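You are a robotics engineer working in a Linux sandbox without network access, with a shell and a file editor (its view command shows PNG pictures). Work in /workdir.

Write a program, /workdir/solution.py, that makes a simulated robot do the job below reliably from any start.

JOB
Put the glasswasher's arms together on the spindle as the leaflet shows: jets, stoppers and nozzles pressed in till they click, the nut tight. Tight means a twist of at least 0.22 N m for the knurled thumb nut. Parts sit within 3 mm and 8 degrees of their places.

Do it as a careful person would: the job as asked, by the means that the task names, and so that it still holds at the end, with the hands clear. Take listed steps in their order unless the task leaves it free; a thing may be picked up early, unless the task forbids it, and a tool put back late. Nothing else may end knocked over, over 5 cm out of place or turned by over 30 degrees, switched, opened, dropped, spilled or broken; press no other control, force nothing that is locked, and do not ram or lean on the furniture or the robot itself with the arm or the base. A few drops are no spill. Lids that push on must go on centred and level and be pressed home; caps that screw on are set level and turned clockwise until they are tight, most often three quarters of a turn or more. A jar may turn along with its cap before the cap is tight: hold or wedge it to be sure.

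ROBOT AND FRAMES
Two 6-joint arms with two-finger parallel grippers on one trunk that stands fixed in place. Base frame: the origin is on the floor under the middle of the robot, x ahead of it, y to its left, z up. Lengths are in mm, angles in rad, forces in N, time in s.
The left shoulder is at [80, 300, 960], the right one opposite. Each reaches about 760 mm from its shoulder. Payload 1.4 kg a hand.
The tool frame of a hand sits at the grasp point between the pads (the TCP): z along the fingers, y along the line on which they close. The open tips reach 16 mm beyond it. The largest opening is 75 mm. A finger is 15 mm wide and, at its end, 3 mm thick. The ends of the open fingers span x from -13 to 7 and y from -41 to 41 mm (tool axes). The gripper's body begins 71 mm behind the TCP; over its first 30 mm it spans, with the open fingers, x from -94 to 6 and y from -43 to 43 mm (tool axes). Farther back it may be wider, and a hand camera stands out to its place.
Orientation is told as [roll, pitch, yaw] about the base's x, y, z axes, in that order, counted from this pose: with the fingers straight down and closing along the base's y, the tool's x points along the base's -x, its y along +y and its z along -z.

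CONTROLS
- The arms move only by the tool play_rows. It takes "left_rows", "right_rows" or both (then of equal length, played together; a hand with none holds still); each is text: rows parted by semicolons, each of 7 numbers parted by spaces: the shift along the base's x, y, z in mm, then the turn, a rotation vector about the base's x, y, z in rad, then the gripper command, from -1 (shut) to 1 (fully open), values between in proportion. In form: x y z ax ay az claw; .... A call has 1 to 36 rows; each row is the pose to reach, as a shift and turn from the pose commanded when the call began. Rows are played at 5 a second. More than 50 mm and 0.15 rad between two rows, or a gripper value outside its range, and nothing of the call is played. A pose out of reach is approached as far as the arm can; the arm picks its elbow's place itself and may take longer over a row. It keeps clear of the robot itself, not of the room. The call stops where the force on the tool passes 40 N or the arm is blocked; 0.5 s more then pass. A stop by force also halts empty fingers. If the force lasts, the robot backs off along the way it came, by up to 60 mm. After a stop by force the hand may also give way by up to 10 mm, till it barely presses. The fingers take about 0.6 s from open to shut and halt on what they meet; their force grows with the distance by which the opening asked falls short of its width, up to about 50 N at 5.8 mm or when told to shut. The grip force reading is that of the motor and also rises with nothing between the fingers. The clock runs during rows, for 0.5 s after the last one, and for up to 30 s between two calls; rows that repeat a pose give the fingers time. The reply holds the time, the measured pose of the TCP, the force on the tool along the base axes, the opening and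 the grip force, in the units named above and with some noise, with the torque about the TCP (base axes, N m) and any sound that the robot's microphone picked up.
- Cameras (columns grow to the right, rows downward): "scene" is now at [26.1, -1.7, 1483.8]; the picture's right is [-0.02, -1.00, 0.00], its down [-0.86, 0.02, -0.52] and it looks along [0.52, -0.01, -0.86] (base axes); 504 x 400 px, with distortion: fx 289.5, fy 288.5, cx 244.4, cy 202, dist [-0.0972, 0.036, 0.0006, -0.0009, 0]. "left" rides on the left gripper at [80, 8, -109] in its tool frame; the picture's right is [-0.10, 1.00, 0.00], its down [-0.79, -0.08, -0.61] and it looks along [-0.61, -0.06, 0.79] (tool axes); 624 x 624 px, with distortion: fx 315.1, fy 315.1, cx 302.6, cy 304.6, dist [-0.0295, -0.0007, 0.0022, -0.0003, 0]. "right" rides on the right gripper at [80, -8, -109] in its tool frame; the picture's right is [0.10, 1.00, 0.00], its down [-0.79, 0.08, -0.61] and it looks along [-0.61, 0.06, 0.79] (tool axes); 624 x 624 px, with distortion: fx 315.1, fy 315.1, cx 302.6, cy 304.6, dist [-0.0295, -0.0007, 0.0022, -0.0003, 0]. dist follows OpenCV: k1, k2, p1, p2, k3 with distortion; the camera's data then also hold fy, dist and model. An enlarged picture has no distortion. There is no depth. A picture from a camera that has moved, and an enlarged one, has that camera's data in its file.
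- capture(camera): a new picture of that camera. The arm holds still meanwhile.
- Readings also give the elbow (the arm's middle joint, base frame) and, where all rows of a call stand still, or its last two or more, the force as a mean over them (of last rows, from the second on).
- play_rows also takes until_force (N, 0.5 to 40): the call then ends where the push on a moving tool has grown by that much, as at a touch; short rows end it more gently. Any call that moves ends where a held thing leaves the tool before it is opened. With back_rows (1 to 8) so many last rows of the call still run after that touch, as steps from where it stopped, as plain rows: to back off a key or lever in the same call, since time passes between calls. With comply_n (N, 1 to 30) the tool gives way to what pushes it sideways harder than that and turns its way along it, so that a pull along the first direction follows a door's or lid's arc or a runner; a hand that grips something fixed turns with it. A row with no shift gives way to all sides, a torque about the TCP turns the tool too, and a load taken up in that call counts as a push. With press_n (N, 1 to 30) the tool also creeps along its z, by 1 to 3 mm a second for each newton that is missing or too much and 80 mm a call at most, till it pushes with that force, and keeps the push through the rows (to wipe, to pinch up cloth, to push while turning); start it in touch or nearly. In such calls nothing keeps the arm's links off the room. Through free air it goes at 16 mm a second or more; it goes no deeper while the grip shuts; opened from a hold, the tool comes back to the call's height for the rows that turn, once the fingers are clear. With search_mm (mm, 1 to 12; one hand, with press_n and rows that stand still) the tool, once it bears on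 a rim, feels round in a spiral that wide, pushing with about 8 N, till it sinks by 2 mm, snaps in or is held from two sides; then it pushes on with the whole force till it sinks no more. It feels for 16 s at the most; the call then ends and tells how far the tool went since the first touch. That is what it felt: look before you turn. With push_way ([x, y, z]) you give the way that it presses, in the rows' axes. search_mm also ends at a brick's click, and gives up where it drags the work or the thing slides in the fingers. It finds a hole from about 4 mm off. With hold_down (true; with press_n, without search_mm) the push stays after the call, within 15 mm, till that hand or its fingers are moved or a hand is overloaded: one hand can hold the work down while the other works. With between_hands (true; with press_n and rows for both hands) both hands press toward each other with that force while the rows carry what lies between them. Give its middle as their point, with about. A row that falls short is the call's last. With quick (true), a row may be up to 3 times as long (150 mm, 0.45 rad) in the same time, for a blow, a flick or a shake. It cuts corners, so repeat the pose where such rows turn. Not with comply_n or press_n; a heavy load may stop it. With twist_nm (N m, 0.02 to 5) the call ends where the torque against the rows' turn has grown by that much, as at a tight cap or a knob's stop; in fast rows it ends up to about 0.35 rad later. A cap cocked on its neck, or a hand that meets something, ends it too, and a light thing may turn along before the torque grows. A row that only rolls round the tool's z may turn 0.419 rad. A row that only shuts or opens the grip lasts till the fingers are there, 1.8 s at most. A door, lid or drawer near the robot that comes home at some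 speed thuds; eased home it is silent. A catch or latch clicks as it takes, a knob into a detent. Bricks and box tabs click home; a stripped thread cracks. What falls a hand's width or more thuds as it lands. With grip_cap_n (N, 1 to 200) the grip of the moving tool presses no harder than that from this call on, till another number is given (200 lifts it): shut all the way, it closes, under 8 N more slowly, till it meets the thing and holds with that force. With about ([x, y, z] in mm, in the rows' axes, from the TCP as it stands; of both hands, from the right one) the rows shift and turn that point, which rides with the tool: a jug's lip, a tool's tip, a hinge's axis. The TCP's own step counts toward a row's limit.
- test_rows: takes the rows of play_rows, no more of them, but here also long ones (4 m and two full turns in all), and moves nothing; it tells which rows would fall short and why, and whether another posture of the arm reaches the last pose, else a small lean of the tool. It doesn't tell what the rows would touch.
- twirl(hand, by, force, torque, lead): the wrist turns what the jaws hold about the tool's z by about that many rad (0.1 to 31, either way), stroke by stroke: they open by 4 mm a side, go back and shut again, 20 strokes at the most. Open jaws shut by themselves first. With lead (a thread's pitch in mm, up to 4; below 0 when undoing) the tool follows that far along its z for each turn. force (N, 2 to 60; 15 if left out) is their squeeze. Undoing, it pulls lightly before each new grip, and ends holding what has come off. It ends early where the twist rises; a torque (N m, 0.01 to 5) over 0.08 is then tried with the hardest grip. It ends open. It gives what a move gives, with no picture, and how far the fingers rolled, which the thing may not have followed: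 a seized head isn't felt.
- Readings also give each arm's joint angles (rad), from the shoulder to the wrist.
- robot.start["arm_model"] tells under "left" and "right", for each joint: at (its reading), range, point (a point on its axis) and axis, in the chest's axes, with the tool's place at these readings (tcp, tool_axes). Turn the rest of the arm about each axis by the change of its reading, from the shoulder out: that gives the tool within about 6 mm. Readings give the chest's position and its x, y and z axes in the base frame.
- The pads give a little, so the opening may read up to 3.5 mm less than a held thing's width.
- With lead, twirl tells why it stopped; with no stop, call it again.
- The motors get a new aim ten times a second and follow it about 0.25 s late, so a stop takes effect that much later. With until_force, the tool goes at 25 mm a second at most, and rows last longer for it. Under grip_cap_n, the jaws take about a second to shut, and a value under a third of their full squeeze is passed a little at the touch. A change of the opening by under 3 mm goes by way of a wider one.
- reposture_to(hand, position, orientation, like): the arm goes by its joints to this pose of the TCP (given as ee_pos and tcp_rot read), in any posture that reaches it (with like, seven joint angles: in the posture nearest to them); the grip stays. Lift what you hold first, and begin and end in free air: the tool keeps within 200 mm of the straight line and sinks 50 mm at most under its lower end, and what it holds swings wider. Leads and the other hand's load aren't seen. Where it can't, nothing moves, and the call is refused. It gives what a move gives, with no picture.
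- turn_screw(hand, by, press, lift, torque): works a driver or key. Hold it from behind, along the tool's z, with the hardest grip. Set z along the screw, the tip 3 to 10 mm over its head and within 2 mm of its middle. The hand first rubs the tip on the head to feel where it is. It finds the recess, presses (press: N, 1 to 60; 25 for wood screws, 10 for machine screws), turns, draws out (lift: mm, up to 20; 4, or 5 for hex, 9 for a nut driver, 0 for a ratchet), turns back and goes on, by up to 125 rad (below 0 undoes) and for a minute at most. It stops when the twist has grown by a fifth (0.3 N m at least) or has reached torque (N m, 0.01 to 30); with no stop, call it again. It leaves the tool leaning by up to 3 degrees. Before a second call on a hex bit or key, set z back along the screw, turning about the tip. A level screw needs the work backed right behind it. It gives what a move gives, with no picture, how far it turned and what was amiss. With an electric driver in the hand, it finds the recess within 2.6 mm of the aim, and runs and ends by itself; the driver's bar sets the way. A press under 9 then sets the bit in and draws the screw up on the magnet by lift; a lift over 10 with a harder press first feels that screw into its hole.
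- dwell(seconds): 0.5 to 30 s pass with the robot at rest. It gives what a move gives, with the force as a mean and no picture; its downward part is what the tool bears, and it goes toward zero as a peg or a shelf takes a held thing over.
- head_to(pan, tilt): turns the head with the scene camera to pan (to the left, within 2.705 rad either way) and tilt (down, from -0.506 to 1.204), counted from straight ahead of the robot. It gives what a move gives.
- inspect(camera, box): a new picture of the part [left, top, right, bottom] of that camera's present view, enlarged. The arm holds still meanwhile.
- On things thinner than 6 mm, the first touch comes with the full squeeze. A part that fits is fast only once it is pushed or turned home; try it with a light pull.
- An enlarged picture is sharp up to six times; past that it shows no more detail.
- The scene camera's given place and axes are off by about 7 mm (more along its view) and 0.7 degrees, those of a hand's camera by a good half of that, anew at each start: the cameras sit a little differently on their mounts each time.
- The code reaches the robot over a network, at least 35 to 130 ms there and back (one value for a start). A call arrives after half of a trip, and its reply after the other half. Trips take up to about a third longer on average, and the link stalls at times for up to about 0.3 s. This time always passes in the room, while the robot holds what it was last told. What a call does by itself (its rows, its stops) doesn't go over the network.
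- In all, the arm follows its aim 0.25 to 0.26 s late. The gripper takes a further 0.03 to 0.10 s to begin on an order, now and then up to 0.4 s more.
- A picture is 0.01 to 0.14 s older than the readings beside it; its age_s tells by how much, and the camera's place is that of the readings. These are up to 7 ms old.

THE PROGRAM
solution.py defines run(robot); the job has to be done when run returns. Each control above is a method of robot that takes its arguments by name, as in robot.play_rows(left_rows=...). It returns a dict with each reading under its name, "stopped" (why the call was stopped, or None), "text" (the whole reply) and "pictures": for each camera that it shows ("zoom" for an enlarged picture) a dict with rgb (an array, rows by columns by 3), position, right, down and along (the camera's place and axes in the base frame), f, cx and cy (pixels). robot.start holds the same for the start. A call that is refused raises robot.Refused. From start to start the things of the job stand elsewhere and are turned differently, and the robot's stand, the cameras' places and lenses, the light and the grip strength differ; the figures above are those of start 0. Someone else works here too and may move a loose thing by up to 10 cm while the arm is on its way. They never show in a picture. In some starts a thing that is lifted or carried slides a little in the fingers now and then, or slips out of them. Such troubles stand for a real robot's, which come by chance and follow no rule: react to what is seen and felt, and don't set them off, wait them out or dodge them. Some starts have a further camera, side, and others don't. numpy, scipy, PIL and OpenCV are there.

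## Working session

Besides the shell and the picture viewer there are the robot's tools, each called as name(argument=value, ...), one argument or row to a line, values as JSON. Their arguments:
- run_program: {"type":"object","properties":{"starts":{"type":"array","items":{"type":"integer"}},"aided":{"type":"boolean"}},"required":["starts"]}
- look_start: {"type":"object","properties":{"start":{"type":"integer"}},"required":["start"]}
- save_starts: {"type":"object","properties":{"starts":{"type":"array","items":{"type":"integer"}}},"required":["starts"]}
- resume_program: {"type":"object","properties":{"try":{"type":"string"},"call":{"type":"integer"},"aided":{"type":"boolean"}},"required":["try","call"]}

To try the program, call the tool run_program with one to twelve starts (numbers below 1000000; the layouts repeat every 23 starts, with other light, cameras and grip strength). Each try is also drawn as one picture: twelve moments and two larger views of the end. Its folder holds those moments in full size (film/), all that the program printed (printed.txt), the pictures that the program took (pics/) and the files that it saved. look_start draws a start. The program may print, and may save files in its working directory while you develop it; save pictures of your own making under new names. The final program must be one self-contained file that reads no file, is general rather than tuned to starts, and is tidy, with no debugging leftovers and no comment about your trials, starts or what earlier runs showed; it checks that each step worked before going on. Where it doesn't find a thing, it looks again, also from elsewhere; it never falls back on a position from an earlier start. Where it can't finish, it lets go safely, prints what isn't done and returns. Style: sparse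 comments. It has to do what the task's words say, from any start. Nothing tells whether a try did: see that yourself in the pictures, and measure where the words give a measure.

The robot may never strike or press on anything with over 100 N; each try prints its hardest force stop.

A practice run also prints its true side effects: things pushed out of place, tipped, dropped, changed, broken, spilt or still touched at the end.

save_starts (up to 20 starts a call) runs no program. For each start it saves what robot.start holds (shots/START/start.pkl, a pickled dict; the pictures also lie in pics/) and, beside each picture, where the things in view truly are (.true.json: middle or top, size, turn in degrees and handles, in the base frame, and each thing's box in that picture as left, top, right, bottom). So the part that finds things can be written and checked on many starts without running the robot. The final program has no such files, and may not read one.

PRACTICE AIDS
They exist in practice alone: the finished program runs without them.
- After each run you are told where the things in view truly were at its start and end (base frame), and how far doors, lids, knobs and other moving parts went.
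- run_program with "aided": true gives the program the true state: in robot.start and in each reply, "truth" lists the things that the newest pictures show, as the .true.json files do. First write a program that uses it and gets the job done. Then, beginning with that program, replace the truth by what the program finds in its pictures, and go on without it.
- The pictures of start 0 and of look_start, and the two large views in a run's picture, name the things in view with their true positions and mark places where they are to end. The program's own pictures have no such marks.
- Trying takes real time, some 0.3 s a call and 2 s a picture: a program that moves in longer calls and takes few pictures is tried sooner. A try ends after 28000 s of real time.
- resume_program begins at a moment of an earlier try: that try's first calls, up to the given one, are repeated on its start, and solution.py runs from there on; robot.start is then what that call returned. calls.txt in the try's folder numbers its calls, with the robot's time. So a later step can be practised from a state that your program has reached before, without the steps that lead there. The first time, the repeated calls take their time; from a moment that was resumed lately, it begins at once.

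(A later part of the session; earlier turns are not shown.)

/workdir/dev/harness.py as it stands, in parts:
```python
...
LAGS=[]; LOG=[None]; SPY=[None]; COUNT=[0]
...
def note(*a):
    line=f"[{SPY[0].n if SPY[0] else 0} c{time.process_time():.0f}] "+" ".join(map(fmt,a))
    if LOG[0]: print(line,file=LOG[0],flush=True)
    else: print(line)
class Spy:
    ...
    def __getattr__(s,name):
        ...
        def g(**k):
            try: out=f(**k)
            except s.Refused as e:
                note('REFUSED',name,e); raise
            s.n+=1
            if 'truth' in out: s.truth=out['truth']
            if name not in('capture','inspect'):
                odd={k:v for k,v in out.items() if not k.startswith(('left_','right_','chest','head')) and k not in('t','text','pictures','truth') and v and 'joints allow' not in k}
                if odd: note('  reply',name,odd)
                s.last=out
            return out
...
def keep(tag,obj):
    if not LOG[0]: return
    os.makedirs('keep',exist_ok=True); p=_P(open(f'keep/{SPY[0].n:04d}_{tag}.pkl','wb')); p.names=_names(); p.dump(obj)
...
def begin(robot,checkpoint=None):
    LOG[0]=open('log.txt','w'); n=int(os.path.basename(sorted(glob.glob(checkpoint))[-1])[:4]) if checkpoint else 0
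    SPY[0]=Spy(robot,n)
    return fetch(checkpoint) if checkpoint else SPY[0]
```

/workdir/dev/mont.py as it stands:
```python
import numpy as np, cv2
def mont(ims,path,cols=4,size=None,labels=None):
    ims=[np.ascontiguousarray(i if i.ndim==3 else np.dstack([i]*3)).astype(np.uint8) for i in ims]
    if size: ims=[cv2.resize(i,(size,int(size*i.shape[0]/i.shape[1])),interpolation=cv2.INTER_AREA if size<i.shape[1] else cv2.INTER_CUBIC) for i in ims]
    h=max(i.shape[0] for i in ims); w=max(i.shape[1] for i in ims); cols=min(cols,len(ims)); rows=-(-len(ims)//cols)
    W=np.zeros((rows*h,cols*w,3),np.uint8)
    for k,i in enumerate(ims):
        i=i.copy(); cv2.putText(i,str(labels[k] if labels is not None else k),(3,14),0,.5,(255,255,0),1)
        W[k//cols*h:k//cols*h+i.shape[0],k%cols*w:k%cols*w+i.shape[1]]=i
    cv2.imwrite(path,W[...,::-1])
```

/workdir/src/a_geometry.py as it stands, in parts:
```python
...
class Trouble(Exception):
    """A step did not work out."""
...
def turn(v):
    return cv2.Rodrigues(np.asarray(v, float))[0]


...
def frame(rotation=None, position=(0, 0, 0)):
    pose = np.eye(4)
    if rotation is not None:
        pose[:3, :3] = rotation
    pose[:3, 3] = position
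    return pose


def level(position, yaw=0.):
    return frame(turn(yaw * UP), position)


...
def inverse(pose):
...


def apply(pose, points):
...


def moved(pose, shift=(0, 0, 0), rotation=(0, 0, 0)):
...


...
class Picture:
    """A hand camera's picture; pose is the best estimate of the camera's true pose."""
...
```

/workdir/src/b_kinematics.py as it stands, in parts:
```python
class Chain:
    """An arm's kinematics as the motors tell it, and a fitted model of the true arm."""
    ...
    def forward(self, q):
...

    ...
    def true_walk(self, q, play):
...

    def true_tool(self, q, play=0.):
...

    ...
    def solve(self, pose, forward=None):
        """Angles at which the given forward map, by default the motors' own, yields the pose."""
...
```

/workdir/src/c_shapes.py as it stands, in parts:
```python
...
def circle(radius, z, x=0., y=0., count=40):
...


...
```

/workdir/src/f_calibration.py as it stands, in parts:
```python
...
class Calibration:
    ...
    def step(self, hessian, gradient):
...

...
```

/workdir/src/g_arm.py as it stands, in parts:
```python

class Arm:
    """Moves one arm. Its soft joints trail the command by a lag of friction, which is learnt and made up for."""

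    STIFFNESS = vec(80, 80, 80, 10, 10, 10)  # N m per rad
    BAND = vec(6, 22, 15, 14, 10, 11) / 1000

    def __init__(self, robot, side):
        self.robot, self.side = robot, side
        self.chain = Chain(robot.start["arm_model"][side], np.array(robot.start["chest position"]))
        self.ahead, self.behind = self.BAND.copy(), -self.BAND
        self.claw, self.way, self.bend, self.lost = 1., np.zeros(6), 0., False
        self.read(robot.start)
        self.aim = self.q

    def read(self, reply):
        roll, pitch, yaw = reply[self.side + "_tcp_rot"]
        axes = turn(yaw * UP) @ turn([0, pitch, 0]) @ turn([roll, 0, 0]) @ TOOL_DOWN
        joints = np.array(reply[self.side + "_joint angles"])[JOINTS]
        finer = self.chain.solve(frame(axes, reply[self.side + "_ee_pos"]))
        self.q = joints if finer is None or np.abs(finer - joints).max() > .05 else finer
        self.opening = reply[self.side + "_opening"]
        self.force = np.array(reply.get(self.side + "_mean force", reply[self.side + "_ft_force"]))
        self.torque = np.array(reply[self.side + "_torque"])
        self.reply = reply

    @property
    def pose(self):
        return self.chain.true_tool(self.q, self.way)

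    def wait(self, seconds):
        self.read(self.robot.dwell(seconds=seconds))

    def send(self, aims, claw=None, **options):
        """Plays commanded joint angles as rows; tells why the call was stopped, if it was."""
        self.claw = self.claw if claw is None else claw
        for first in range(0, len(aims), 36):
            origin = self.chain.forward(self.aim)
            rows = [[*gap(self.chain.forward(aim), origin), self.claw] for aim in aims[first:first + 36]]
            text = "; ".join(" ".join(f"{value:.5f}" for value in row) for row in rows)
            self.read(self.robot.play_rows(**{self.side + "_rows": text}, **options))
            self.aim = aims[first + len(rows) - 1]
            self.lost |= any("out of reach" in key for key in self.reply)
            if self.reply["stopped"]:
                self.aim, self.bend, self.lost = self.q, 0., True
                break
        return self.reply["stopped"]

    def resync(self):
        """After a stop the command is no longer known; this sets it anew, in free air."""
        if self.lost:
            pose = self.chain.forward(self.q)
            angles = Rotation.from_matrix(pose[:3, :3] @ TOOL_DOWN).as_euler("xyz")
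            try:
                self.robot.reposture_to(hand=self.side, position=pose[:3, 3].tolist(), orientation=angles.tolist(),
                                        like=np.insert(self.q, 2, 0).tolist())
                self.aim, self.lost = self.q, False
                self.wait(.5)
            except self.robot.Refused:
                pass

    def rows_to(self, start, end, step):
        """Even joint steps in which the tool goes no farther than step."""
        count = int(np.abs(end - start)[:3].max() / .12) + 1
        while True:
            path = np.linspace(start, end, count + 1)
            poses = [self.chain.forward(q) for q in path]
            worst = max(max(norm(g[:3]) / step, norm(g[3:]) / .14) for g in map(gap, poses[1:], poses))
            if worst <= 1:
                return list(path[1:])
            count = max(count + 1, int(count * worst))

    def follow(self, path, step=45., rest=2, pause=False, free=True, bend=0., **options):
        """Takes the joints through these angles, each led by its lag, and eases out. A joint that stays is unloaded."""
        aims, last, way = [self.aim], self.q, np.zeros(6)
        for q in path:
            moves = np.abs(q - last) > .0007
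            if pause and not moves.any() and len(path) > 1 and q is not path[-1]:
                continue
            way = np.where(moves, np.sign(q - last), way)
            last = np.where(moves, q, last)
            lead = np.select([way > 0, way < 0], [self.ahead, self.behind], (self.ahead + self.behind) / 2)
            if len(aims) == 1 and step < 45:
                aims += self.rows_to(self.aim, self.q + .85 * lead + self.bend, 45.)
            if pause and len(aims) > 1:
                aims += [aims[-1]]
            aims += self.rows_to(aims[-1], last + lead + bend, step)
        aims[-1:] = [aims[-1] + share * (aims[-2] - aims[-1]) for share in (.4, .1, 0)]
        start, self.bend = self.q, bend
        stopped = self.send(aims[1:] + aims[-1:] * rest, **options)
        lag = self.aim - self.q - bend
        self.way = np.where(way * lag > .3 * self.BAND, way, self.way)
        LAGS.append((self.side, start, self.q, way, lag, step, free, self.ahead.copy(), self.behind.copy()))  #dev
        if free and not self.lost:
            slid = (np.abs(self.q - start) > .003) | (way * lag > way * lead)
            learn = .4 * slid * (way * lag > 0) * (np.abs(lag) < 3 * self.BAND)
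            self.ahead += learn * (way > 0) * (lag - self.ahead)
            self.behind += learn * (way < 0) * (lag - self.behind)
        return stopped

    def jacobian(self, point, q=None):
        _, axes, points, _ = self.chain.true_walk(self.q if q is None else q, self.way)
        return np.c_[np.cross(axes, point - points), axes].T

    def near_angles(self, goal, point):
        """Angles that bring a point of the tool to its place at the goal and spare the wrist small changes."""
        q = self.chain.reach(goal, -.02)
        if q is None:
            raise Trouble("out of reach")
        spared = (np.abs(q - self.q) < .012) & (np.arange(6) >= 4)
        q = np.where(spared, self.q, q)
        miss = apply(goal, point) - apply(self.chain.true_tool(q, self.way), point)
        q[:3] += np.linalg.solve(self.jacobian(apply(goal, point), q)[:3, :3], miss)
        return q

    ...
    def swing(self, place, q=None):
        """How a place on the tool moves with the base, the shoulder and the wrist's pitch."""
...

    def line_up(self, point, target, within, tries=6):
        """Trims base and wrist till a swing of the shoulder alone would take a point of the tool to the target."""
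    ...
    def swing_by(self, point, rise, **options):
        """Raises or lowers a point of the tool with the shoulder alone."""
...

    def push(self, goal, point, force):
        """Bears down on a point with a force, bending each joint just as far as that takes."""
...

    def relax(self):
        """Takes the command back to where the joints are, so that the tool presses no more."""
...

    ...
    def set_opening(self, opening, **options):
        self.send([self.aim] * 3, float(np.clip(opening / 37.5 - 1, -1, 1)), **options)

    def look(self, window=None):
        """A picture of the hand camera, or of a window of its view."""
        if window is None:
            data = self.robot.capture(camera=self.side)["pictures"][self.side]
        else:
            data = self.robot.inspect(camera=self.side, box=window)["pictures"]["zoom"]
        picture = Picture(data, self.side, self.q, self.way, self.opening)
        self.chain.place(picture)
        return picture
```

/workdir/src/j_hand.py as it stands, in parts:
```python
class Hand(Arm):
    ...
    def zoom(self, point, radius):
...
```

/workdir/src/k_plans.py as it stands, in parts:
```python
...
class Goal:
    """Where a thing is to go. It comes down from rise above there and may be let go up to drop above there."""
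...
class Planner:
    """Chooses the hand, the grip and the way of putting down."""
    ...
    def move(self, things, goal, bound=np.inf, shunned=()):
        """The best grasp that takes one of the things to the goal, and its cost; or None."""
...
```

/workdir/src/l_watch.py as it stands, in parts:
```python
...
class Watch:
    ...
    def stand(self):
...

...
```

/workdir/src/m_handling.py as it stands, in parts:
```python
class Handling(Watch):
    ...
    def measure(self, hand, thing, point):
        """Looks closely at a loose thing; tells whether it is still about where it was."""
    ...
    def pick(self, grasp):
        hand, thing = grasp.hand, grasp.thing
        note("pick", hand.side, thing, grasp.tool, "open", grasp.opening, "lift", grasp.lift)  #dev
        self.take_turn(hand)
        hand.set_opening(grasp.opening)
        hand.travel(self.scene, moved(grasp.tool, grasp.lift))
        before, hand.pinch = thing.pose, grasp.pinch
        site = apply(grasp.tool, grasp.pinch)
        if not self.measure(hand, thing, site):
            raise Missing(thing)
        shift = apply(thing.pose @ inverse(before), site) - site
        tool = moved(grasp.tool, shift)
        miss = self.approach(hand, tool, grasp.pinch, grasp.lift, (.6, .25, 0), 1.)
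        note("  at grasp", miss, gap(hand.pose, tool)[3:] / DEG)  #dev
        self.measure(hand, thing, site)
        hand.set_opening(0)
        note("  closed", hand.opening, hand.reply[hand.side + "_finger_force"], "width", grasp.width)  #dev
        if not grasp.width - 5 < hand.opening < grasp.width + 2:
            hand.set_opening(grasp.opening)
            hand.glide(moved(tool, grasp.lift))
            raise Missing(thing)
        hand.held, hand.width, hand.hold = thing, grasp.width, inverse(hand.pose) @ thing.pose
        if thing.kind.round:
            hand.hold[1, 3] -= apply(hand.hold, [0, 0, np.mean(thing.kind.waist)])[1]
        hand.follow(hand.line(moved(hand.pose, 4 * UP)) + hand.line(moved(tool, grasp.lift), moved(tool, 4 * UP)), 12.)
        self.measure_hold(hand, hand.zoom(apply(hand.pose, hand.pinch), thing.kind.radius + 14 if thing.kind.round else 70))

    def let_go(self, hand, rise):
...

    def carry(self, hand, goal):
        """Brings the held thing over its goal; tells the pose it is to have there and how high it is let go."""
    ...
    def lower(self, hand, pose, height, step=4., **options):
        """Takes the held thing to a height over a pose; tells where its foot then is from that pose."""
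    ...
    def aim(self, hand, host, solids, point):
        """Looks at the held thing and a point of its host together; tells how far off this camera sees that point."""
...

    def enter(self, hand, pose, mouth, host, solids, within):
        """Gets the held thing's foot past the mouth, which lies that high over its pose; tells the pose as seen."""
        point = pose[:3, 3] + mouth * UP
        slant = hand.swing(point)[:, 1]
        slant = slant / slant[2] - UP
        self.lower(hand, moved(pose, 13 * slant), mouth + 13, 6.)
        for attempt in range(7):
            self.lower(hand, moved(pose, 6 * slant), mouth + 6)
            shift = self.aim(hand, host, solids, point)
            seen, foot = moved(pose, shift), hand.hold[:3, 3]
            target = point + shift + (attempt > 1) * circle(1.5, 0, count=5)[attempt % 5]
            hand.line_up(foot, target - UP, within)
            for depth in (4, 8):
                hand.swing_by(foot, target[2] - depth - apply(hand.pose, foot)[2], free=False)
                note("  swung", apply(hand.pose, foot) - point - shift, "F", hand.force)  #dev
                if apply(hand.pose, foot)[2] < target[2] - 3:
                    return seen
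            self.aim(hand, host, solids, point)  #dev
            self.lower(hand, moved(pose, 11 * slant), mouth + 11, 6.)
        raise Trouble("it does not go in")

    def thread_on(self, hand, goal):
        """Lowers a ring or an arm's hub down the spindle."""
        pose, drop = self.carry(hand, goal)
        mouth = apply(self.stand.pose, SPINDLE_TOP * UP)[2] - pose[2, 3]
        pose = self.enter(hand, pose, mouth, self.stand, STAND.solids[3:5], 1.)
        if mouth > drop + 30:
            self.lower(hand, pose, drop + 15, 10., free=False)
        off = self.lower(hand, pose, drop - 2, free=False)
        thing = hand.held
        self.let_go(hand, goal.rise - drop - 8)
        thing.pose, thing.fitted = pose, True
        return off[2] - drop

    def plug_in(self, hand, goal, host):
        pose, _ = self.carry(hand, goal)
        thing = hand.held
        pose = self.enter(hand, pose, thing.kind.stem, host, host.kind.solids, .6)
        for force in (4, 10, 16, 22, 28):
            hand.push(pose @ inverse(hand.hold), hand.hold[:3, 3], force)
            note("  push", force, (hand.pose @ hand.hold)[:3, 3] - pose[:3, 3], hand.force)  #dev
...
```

View /tmp/m.png

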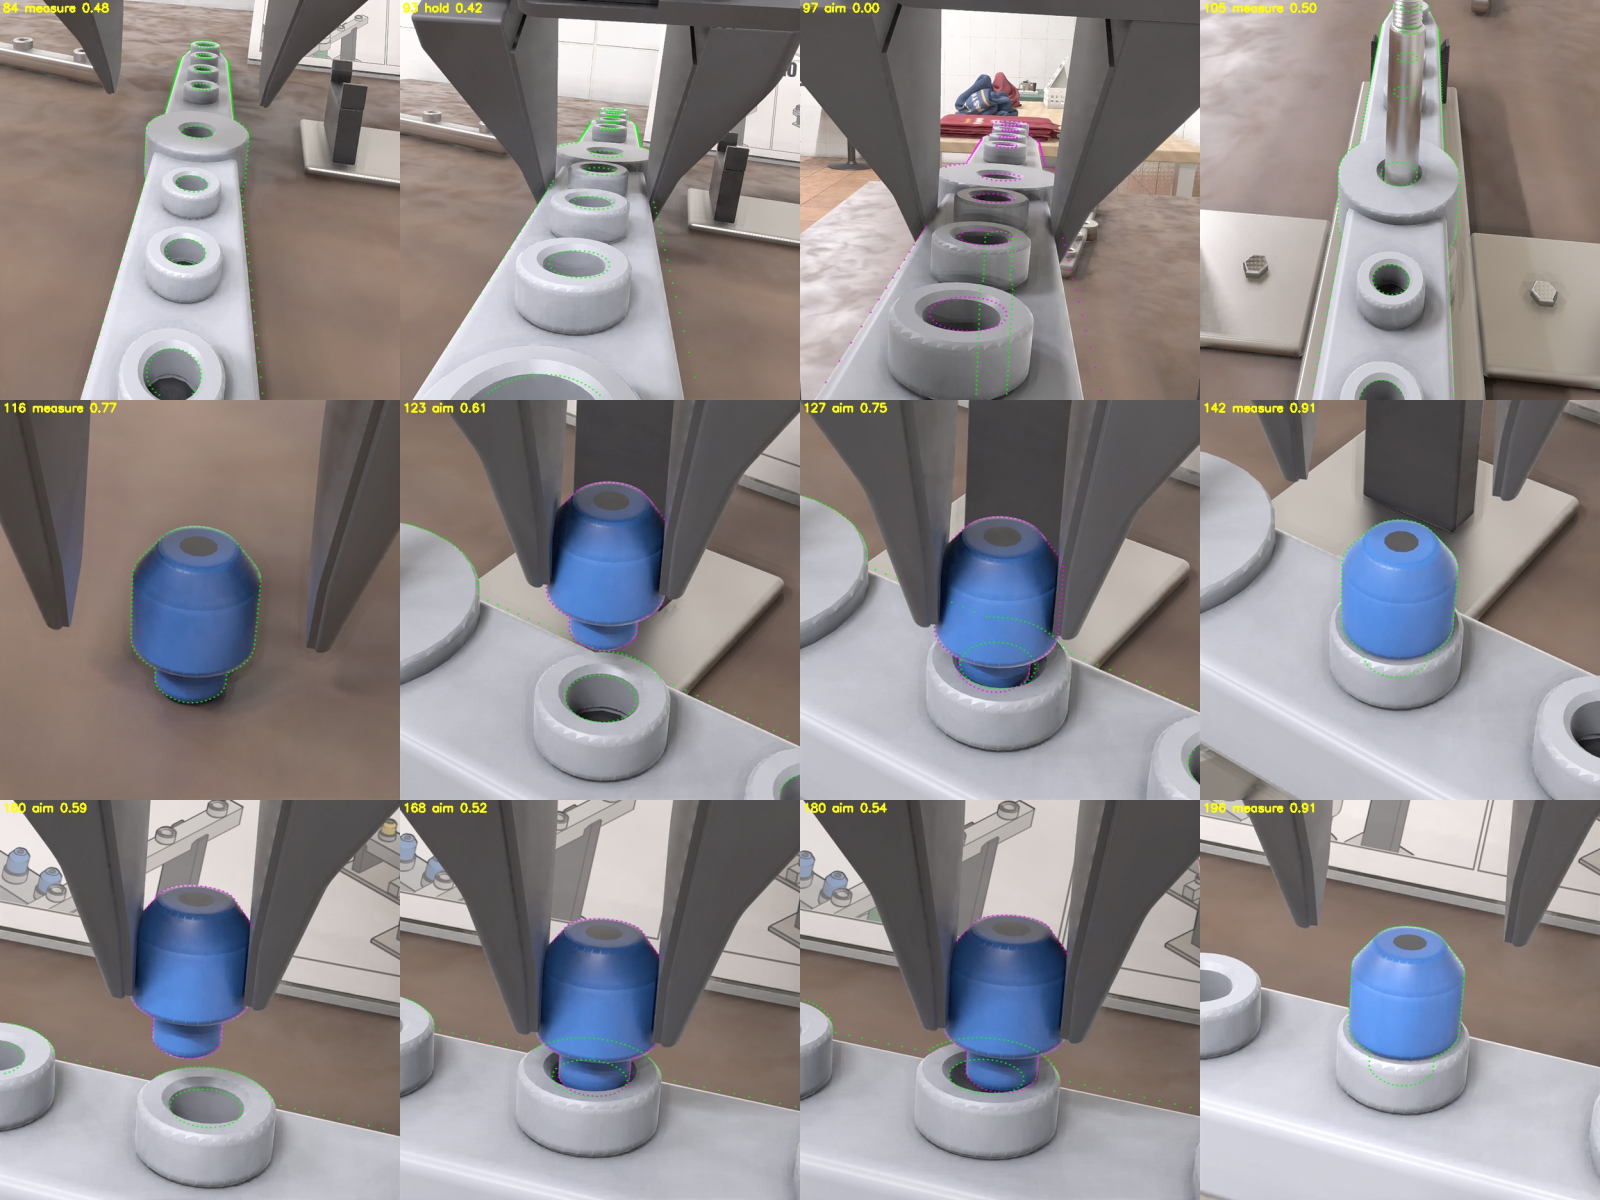

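```bash
cd /workdir; python - <<'E'
p='/workdir/src/g_arm.py'; s=open(p).read()
a=s.index("class Arm:"); b=s.index("    def rows_to(")
s=s[:a]+'''class Arm:
    """Moves one arm. Each motor trails its command by a lag of friction, and each link its motor by some play."""

    STIFFNESS = vec(80, 80, 80, 10, 10, 10)  # N m per rad
    BAND = vec(6, 22, 15, 14, 10, 11) / 1000

    def __init__(self, robot, side):
        self.robot, self.side = robot, side
        self.chain = Chain(robot.start["arm_model"][side], np.array(robot.start["chest position"]))
        self.ahead, self.behind = self.BAND.copy(), -self.BAND  # the lags, which are learnt on the way
        self.motors = np.array(robot.start[side + "_joint angles"])[JOINTS]
        self.claw, self.play, self.bend, self.lost = 1., np.zeros(6), 0., False
        self.read(robot.start)
        self.aim = self.motors

    @property
    def slack(self):
        return np.maximum(-self.chain.errors[46:], 1e-5)

    @property
    def q(self):
        return self.motors - self.slack * self.play

    @property
    def pose(self):
        return self.chain.true_tool(self.q)

    def pass_through(self, motors):
        self.play = np.clip(self.play + (motors - self.motors) / self.slack, -1, 1)
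        self.motors = motors

    def read(self, reply):
        roll, pitch, yaw = reply[self.side + "_tcp_rot"]
        axes = turn(yaw * UP) @ turn([0, pitch, 0]) @ turn([roll, 0, 0]) @ TOOL_DOWN
        joints = np.array(reply[self.side + "_joint angles"])[JOINTS]
        finer = self.chain.solve(frame(axes, reply[self.side + "_ee_pos"]))
        self.pass_through(joints if finer is None or np.abs(finer - joints).max() > .05 else finer)
        self.opening = reply[self.side + "_opening"]
        self.force = np.array(reply.get(self.side + "_mean force", reply[self.side + "_ft_force"]))
        self.torque = np.array(reply[self.side + "_torque"])
        self.heard = str(reply.get("heard", ""))
        self.reply = reply

    def wait(self, seconds):
        self.read(self.robot.dwell(seconds=seconds))

    def send(self, aims, claw=None, **options):
        """Plays commanded joint angles as rows; tells why the call was stopped, if it was."""
        self.claw = self.claw if claw is None else claw
        for first in range(0, len(aims), 36):
            origin = self.chain.forward(self.aim)
            rows = [[*gap(self.chain.forward(aim), origin), self.claw] for aim in aims[first:first + 36]]
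            text = "; ".join(" ".join(f"{value:.5f}" for value in row) for row in rows)
            self.read(self.robot.play_rows(**{self.side + "_rows": text}, **options))
            self.aim = aims[first + len(rows) - 1]
            self.lost |= any("out of reach" in key for key in self.reply)
            if self.reply["stopped"]:
                self.aim, self.bend, self.lost = self.motors, 0., True
                break
        return self.reply["stopped"]

    def resync(self):
        """After a stop the command is no longer known; this sets it anew, in free air."""
        if self.lost:
            pose = self.chain.forward(self.motors)
            angles = Rotation.from_matrix(pose[:3, :3] @ TOOL_DOWN).as_euler("xyz")
            try:
                self.robot.reposture_to(hand=self.side, position=pose[:3, 3].tolist(), orientation=angles.tolist(),
                                        like=np.insert(self.motors, 2, 0).tolist())
                self.aim, self.lost = self.motors, False
                self.wait(.5)
            except self.robot.Refused:
                pass

'''+s[b:]
a=s.index("    def follow("); b=s.index("    def near_angles(")
s=s[:a]+'''    def follow(self, path, step=45., rest=2, pause=False, free=True, bend=0., **options):
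        """Takes the links through these angles, each led by its lag, and eases out. A joint that stays is unloaded."""
        aims, start, last, way = [self.aim], self.motors, self.q, np.zeros(6)
        for q in path:
            moves = np.abs(q - last) > .0007
            if pause and not moves.any() and q is not path[-1]:
                continue
            way, last = np.where(moves, np.sign(q - last), way), np.where(moves, q, last)
            lead = np.select([way > 0, way < 0], [self.ahead, self.behind], (self.ahead + self.behind) / 2)
            if len(aims) == 1 and step < 45:
                aims += self.rows_to(self.aim, start + .85 * lead + self.bend, 45.)
            elif pause and len(aims) > 1:
                aims += [aims[-1]]
            motors = np.where(way, last + self.slack * way, start)
            aims += self.rows_to(aims[-1], motors + lead + bend, step)
            if q is not path[-1]:
                self.pass_through(motors)
        aims[-1:] = [aims[-1] + share * (aims[-2] - aims[-1]) for share in (.4, .1, 0)]
        self.bend = bend
        stopped = self.send(aims[1:] + aims[-1:] * rest, **options)
        lag = self.aim - self.motors - bend
        LAGS.append((self.side, start, self.motors, way, lag, step, free, self.ahead.copy(), self.behind.copy()))  #dev
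        if free and not self.lost:
            slid = (np.abs(self.motors - start) > .003) | (way * lag > way * lead)
            learn = .4 * slid * (way * lag > 0) * (np.abs(lag) < 3 * self.BAND)
            self.ahead += learn * (way > 0) * (lag - self.ahead)
            self.behind += learn * (way < 0) * (lag - self.behind)
        return stopped

    def jacobian(self, point, q=None):
        _, axes, points, _ = self.chain.true_walk(self.q if q is None else q, 0.)
        return np.c_[np.cross(axes, point - points), axes].T

'''+s[b:]
s=s.replace("self.chain.true_tool(q, self.way), point)","self.chain.true_tool(q), point)")
s=s.replace("Picture(data, self.side, self.q, self.way, self.opening)","Picture(data, self.side, self.motors, self.play, self.opening)")
s=s.replace("""        self.send([self.aim] * 3, float""","""        self.send([self.aim] * 2, float""")
open(p,'w').write(s)

p='/workdir/src/m_handling.py'; s=open(p).read()
a=s.index("    def enter(")
s=s[:a]+'''    def enter(self, hand, pose, mouth, host, solids, within):
        """Gets the held thing's foot past the mouth, which lies that high over its pose; tells the pose as seen."""
        point, shift = pose[:3, 3] + mouth * UP, np.zeros(3)
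        slant = hand.swing(point)[:, 1]
        slant = slant / slant[2] - UP
        for attempt in range(7):
            for height in (14, 7):
                self.lower(hand, moved(pose, shift + height * slant), mouth + height, 6.)
            shift = self.aim(hand, host, solids, point)
            seen, foot = moved(pose, shift), hand.hold[:3, 3]
            target = point + shift + (attempt > 1) * circle(1.5, 0, count=5)[attempt % 5]
            hand.line_up(foot, target - UP, within)
            hand.swing_by(foot, target[2] - 6 - apply(hand.pose, foot)[2], free=False)
            note("  swung", apply(hand.pose, foot) - point - shift, "F", hand.force)  #dev
            for force in (2, 5, None):
                if apply(hand.pose, foot)[2] < target[2] - 3.5 or "snap" in hand.heard:
                    return seen
                if force:
                    hand.push(moved(seen, target - seen[:3, 3] - 5 * UP) @ inverse(hand.hold), foot, force)
                    note("  pushed", force, apply(hand.pose, foot) - point - shift, "F", hand.force)  #dev
            self.aim(hand, host, solids, point)  #dev
            hand.relax()
        raise Trouble("it does not go in")

    def thread_on(self, hand, goal):
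        """Lowers a ring or an arm's hub down the spindle."""
        pose, drop = self.carry(hand, goal)
        mouth = apply(self.stand.pose, SPINDLE_TOP * UP)[2] - pose[2, 3]
        pose = self.enter(hand, pose, mouth, self.stand, STAND.solids[3:5], 1.2)
        if mouth > drop + 30:
            self.lower(hand, pose, drop + 15, 10., free=False)
        off = self.lower(hand, pose, drop - 2, free=False)
        thing = hand.held
        self.let_go(hand, goal.rise - drop - 8)
        thing.pose, thing.fitted = pose, True
        return off[2] - drop

    def plug_in(self, hand, goal, host):
        pose, _ = self.carry(hand, goal)
        thing = hand.held
        pose = self.enter(hand, pose, thing.kind.stem, host, host.kind.solids, .8)
        for force in (5, 10, 16):
            if "snap" in hand.heard:
                break
            hand.push(pose @ inverse(hand.hold), hand.hold[:3, 3], force)
            note("  push", force, (hand.pose @ hand.hold)[:3, 3] - pose[:3, 3], hand.force)  #dev
        hand.relax()
        note("  relaxed", (hand.pose @ hand.hold)[:3, 3] - pose[:3, 3], hand.force)  #dev
        self.let_go(hand, goal.rise)
        thing.pose, thing.fitted = pose, True
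        self.measure(hand, thing, thing.middle)
'''
s=s.replace("(.6, .25, 0), 1.)","(.55, .2, 0), 1.3)")
open(p,'w').write(s)
E
cat >> dev/harness.py <<'E'
def upgrade(w):
    for h in w.hands:
        d=h.__dict__
        if 'q' in d: d['motors']=d.pop('q'); d['play']=d.pop('way'); d['heard']=''
        d.setdefault('bend',0.)
    return w
E
cat > solution.py <<'E'
exec(open('/workdir/dev/lib.py').read())
def run(robot):
    w=upgrade(begin(robot,'/workdir/runs/024_start0/keep/*step.pkl'))
    S=w.stand.pose
    try:
        host=w.scene.of(WASH)[0]
        for kind,(x,z) in ((STOPPER,WASH.sockets[6]),):
            g=Goal([host.pose@level([x,0,z-kind.stem])],30,0,True)
            gr,c=Planner(w.hands,w.scene).move([t for t in w.scene.of(kind) if not t.fitted and t.pose[1,3]<-400],g)
            w.pick(gr); w.plug_in(gr.hand,g,host); keep('step',w)
        for kind,h in ((SLEEVE,53.5),(RINSE,83.5),(BUSH,101.5)):
            yaws={WASH:(90,-90),RINSE:(0,180)}.get(kind,(0,))
            g=Goal([S@level([0,0,h],y*DEG) for y in yaws],SPINDLE_TOP+22-h,0,kind.round)
            gr,c=Planner(w.hands,w.scene).move([t for t in w.scene.of(kind) if not t.fitted],g)
            w.pick(gr); note('left',w.thread_on(gr.hand,g)); keep('step',w)
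        g=Goal([S@level([0,0,120])],32,0,True)
        gr,c=Planner(w.hands,w.scene).move(w.scene.of(NUT),g); hand=gr.hand
        w.pick(gr); pose,_=w.carry(hand,g); keep('nut',w)
    except Exception: note(traceback.format_exc())
    keep('lags',LAGS)
E
```

```text
(no output)
```

resume_program(
  try="024_start0",
  call=196,
)

```text
start 0: the program ran to its end; ended at 514 s after 61 calls; force stops 0; side effects: none; picture: runs/025_start0/film.png
truly, at the start (base frame, mm): plastic wash arm middle [500.0, 148.0, 753.0], turned 8.0 degrees; spacer sleeve middle [442.0, 440.0, 755.0], turned -74.0 degrees; steel rinse arm middle [630.0, 358.0, 751.0], turned 77.0 degrees; bearing bush middle [511.0, 372.0, 746.0], turned -94.0 degrees; bearing bush middle [513.0, 267.0, 746.0], turned 79.0 degrees; knurled thumb nut middle [637.0, -158.0, 749.0], turned -1.0 degrees; yellow wash jet middle [621.0, -502.0, 751.0], turned -176.0 degrees; blue wash jet middle [364.0, -14.0, 751.0], turned -28.0 degrees; blue wash jet middle [359.0, -335.0, 751.0], turned 13.0 degrees; blue wash jet middle [500.0, -256.0, 751.0], turned -88.0 degrees; blue wash jet middle [386.0, -474.0, 751.0], turned 69.0 degrees; yellow wash jet middle [639.0, -398.0, 751.0], turned -26.0 degrees; end stopper middle [456.0, -219.0, 749.0], turned 151.0 degrees; end stopper middle [482.0, -534.0, 749.0], turned 93.0 degrees; red rinse nozzle middle [381.0, -75.0, 751.0], turned -131.0 degrees; red rinse nozzle middle [340.0, -251.0, 751.0], turned -149.0 degrees
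truly, at the end (base frame, mm): plastic wash arm middle [544.0, -50.0, 785.0], turned 90.0 degrees; spacer sleeve middle [545.0, -50.0, 809.0], turned -119.0 degrees; steel rinse arm middle [630.0, 255.0, 751.0], turned 65.0 degrees; bearing bush middle [511.0, 372.0, 746.0], turned -94.0 degrees; bearing bush middle [545.0, -50.0, 766.0], turned 47.0 degrees; knurled thumb nut middle [637.0, -158.0, 749.0], turned -1.0 degrees; yellow wash jet middle [621.0, -502.0, 751.0], turned -176.0 degrees; blue wash jet middle [544.0, -100.0, 801.0], turned -44.0 degrees; blue wash jet middle [359.0, -335.0, 751.0], turned 13.0 degrees; blue wash jet middle [500.0, -256.0, 751.0], turned -88.0 degrees; blue wash jet middle [544.0, 0.0, 801.0], turned 116.0 degrees; yellow wash jet middle [639.0, -398.0, 751.0], turned -26.0 degrees; end stopper middle [456.0, -219.0, 749.0], turned 151.0 degrees; end stopper middle [544.0, -199.0, 800.0], turned 137.0 degrees; red rinse nozzle middle [381.0, -75.0, 751.0], turned -131.0 degrees; red rinse nozzle middle [340.0, -251.0, 751.0], turned -149.0 degrees
```

```bash
cd /workdir; grep -v "stops so far" runs/025_start0/log.txt | grep -vE "stage" | cut -c1-130; head -3 runs/025_start0/calls.txt;  tail -1 runs/025_start0/calls.txt
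```

```text
[196 c2] pick right stopper@[ 483.9 -529.2  739.3] yaw-0.0 tilt0.0 T[ 480.6 -527.3  765.5] h-30 l12 open 34.90 lift [ 0.  0. 40.]
[201 c3] measure stopper@[ 483.9 -529.2  739.3] yaw-0.0 tilt0.0 0.77 [ 2.35  1.38 -0.68] [-0.03  0.03  0.  ] True
[204 c3]   at grasp [0.77 0.13 0.43] [ 0.26 -0.39  0.43]
[205 c3] measure stopper@[ 486.2 -527.8  738.7] yaw0.0 tilt0.0 0.79 [-0.83 -2.32 -0.34] [-0.   -0.02 -0.  ] True
[206 c3]   closed 19.60 50.00 width 20.90
[208 c3] hold stopper 0.83 [ 0.02 -0.21  0.29] [ 0.16 -0.2  -0.03]
[208 c3] carry T[ 539.8 -192.8  817.1] h15 l12 drop 0.00
[210 c3]   lower 21 [-0.26  1.63 21.95] [ 0.31  0.15 -0.2 ] F [-5.58 -0.85 -0.37]
[211 c3]   lower 14 [ 1.02  1.   14.09] [ 0.36 -0.09 -0.3 ] F [ 5.01  1.2  -0.15]
[212 c3] hold stopper 0.89 [ 0.37  0.62 -0.25] [-0.52  0.29  0.11]
[212 c4] aim 0.62 [ 1.6  -1.56  0.19]
[212 c4]     line_up [-3.23  0.   -0.65] height 8.09
[213 c4]     line_up [-0.04  0.   -0.01] height 8.13
[214 c4]   swung [-0.46 -0.06 -2.42] F [-0.9 -0.5  1.9]
[215 c4]   pushed 2 [ 0.41 -0.24 -7.89] F [4.99 1.31 0.65]
[216 c4]   relaxed [ 0.41 -0.24 -1.17] [ 1.  -0.2 -0.1]
[219 c4] measure stopper@[ 545.  -193.4  790.7] yaw44.6 tilt0.1 0.59 [ 0.38 -0.11 -0.94] [ 0.55 -1.64 -0.  ] False
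[219 c4] pick left sleeve@[438.2 445.4 740.1] yaw0.0 tilt0.2 T[431.3 443.6 770.5] h15 l38 open 39.00 lift [ 0.  0. 40.]
[223 c5] measure sleeve@[438.2 445.4 740.1] yaw0.0 tilt0.2 0.87 [-1.57 -0.9  -0.48] [-0.01  0.19 -0.  ] True
[228 c5]   at grasp [-0.35  0.01 -0.84] [-0.17  0.08  0.23]
[229 c5] measure sleeve@[436.6 444.5 739.6] yaw-0.0 tilt0.1 0.52 [ 0.15 -0.06  0.12] [ 0.02  0.04 -0.  ] True
[230 c5]   closed 23.90 49.90 width 25.00
[232 c5] hold sleeve 0.53 [ 1.67  0.68 -1.91] [-0.48  6.78  0.45]
[232 c5] carry T[536.6 -41.4 821.8] h-30 l45 drop 0.00
[234 c6]   lower 90.50 [-0.46  0.16 92.84] [-0.26  0.2  -0.06] F [-4.3   2.84 -0.72]
[235 c6]   lower 83.50 [-0.56  0.22 83.39] [-0.33  0.12 -0.07] F [ 0.49 -0.74  0.97]
[236 c6] hold sleeve 0.60 [-0.47 -0.2  -0.13] [ 0.2   0.15 -0.29]
[236 c6] aim 0.69 [ 1.01 -0.12  1.03]
[236 c6]     line_up [-0.82  0.   -1.15] height 7.30
[237 c6]   swung [-1.44  0.17  0.01] F [-0.3  0.1  1.1]
[238 c6]   pushed 2 [ -4.39   3.55 -15.25] F [ 0.19 -0.57  1.39]
[239 c6]   lower 15.00 [-2.91  1.46 32.8 ] [-0.25  0.52 -0.21] F [-4.89  3.26  8.61]
[240 c6]   lower -2.00 [-1.81  1.2  -1.43] [ 0.01  0.76 -0.23] F [-0.99  0.15  2.79]
[242 c6] left -1.43
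[242 c7] pick left rinse arm@[626.2 363.3 739.2] yaw77.4 tilt0.4 T[608.1 302.9 773.2] h15 l30 open 28.00 lift [ 0.  0. 40.]
[245 c7] measure rinse arm@[626.2 363.3 739.2] yaw77.4 tilt0.4 0.60 [ 0.33  1.6  -0.53] [0.03 0.   0.14] True
[252 c8]   at grasp [ 1.02 -0.17  0.98] [-0.07 -0.19 -0.03]
[253 c8] measure rinse arm@[626.6 364.9 738.7] yaw77.6 tilt0.4 0.57 [ 0.23 -0.09  0.07] [ 0.02  0.   -0.74] True
[254 c8]   closed 12.30 50.10 width 14.00
[256 c8] hold rinse arm 0.62 [ 3.36  0.55 -0.22] [-0.29  2.37 -2.18]
[256 c8] carry T[481.1 -42.4 857.4] h-64 l32 drop 0.00
[257 c8] Traceback (most recent call last):
  File "solution.py", line 15, in run
    w.pick(gr); note('left',w.thread_on(gr.hand,g)); keep('step',w)
                            ~~~~~~~~~~~^^^^^^^^^^^
  File "/workdir/src/m_handling.py", line 143, in thread_on
    pose, drop = self.carry(hand, goal)
                 ~~~~~~~~~~^^^^^^^^^^^^
  File "/workdir/src/m_handling.py", line 89, in carry
    hand.travel(self.scene, moved(tool, goal.rise * UP))
    ~~~~~~~~~~~^^^^^^^^^^^^^^^^^^^^^^^^^^^^^^^^^^^^^^^^^
  File "/workdir/src/j_hand.py", line 80, in travel
    raise Trouble("stopped on the way")
<run_path>.Trouble: stopped on the way

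1 3.3 s play_rows
2 4.5 s play_rows
3 7.5 s play_rows
257 513.7 s play_rows
```

```bash
cd /workdir; grep "stops so far" runs/025_start0/log.txt | grep -v "{'stops so far': [0-9]*}" | cut -c1-330; sed -i "s/and 'joints allow' not in k}/and 'joints allow' not in k and k!='stops so far'}/" dev/harness.py; cat > dev/pick.py <<'E'
import glob,cv2,sys
sys.path.insert(0,'/workdir/dev')
from mont import mont
run=sys.argv[1]; size=int(sys.argv[2])
fs=[sorted(glob.glob(f'/workdir/runs/{run}*/dbg/{w}*'))[-1] for w in sys.argv[3:]]
mont([cv2.imread(f)[...,::-1] for f in fs],'/tmp/m.png',cols=1600//size,size=size,labels=['']*len(fs))
E
python dev/pick.py 025 400 0212 0219 0229 0232 0236 0245 0253 0256
```

```text
[215 c4]   reply play_rows {'heard': 'snap', 'stops so far': 2}
[257 c8]   reply play_rows {'stopped': 'stopped in row 12 (left hand): the held thing left the tool; the commanded pose is now the measured one', 'stops so far': 2, 'stopped in row 12 (left hand)': 'the held thing left the tool; the commanded pose is now the measured one'}
```

View /tmp/m.png

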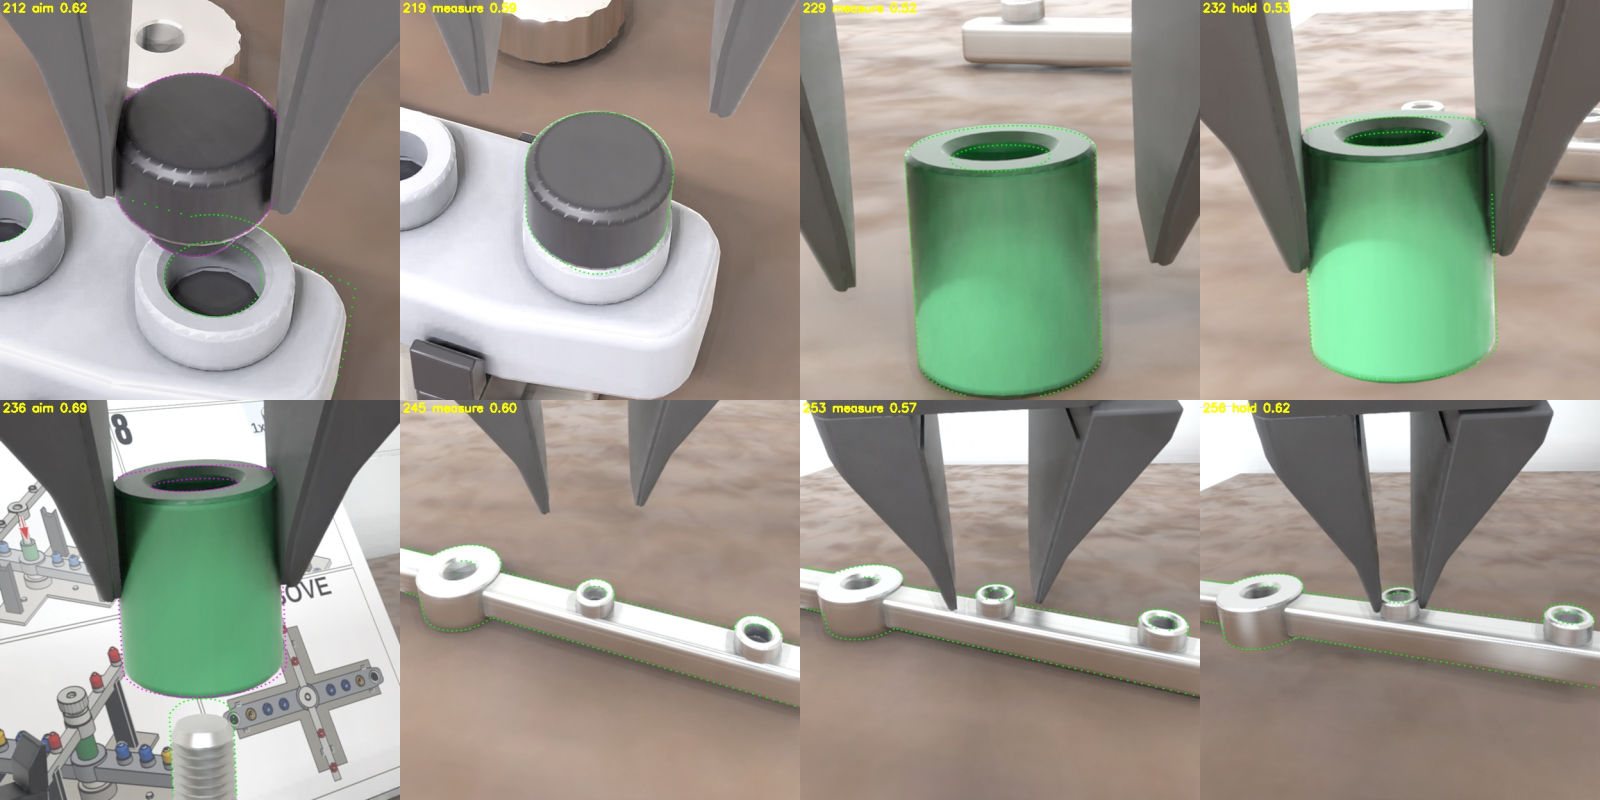

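```bash
cd /workdir
python - <<'E'
import cv2,glob,numpy as np
a=cv2.imread(sorted(glob.glob('runs/025_start0/dbg/0236*aim*'))[0])
fs=sorted(glob.glob('runs/025_start0/pics/*zoom.png')); print(len(fs),fs[-5:])
b=cv2.imread(fs[-4])[::-1,::-1]
cv2.imwrite('/tmp/m.png',np.hstack([a,b]))
E
```

```text
13 ['runs/025_start0/pics/274_zoom.png', 'runs/025_start0/pics/278_zoom.png', 'runs/025_start0/pics/288_zoom.png', 'runs/025_start0/pics/296_zoom.png', 'runs/025_start0/pics/300_zoom.png']
```

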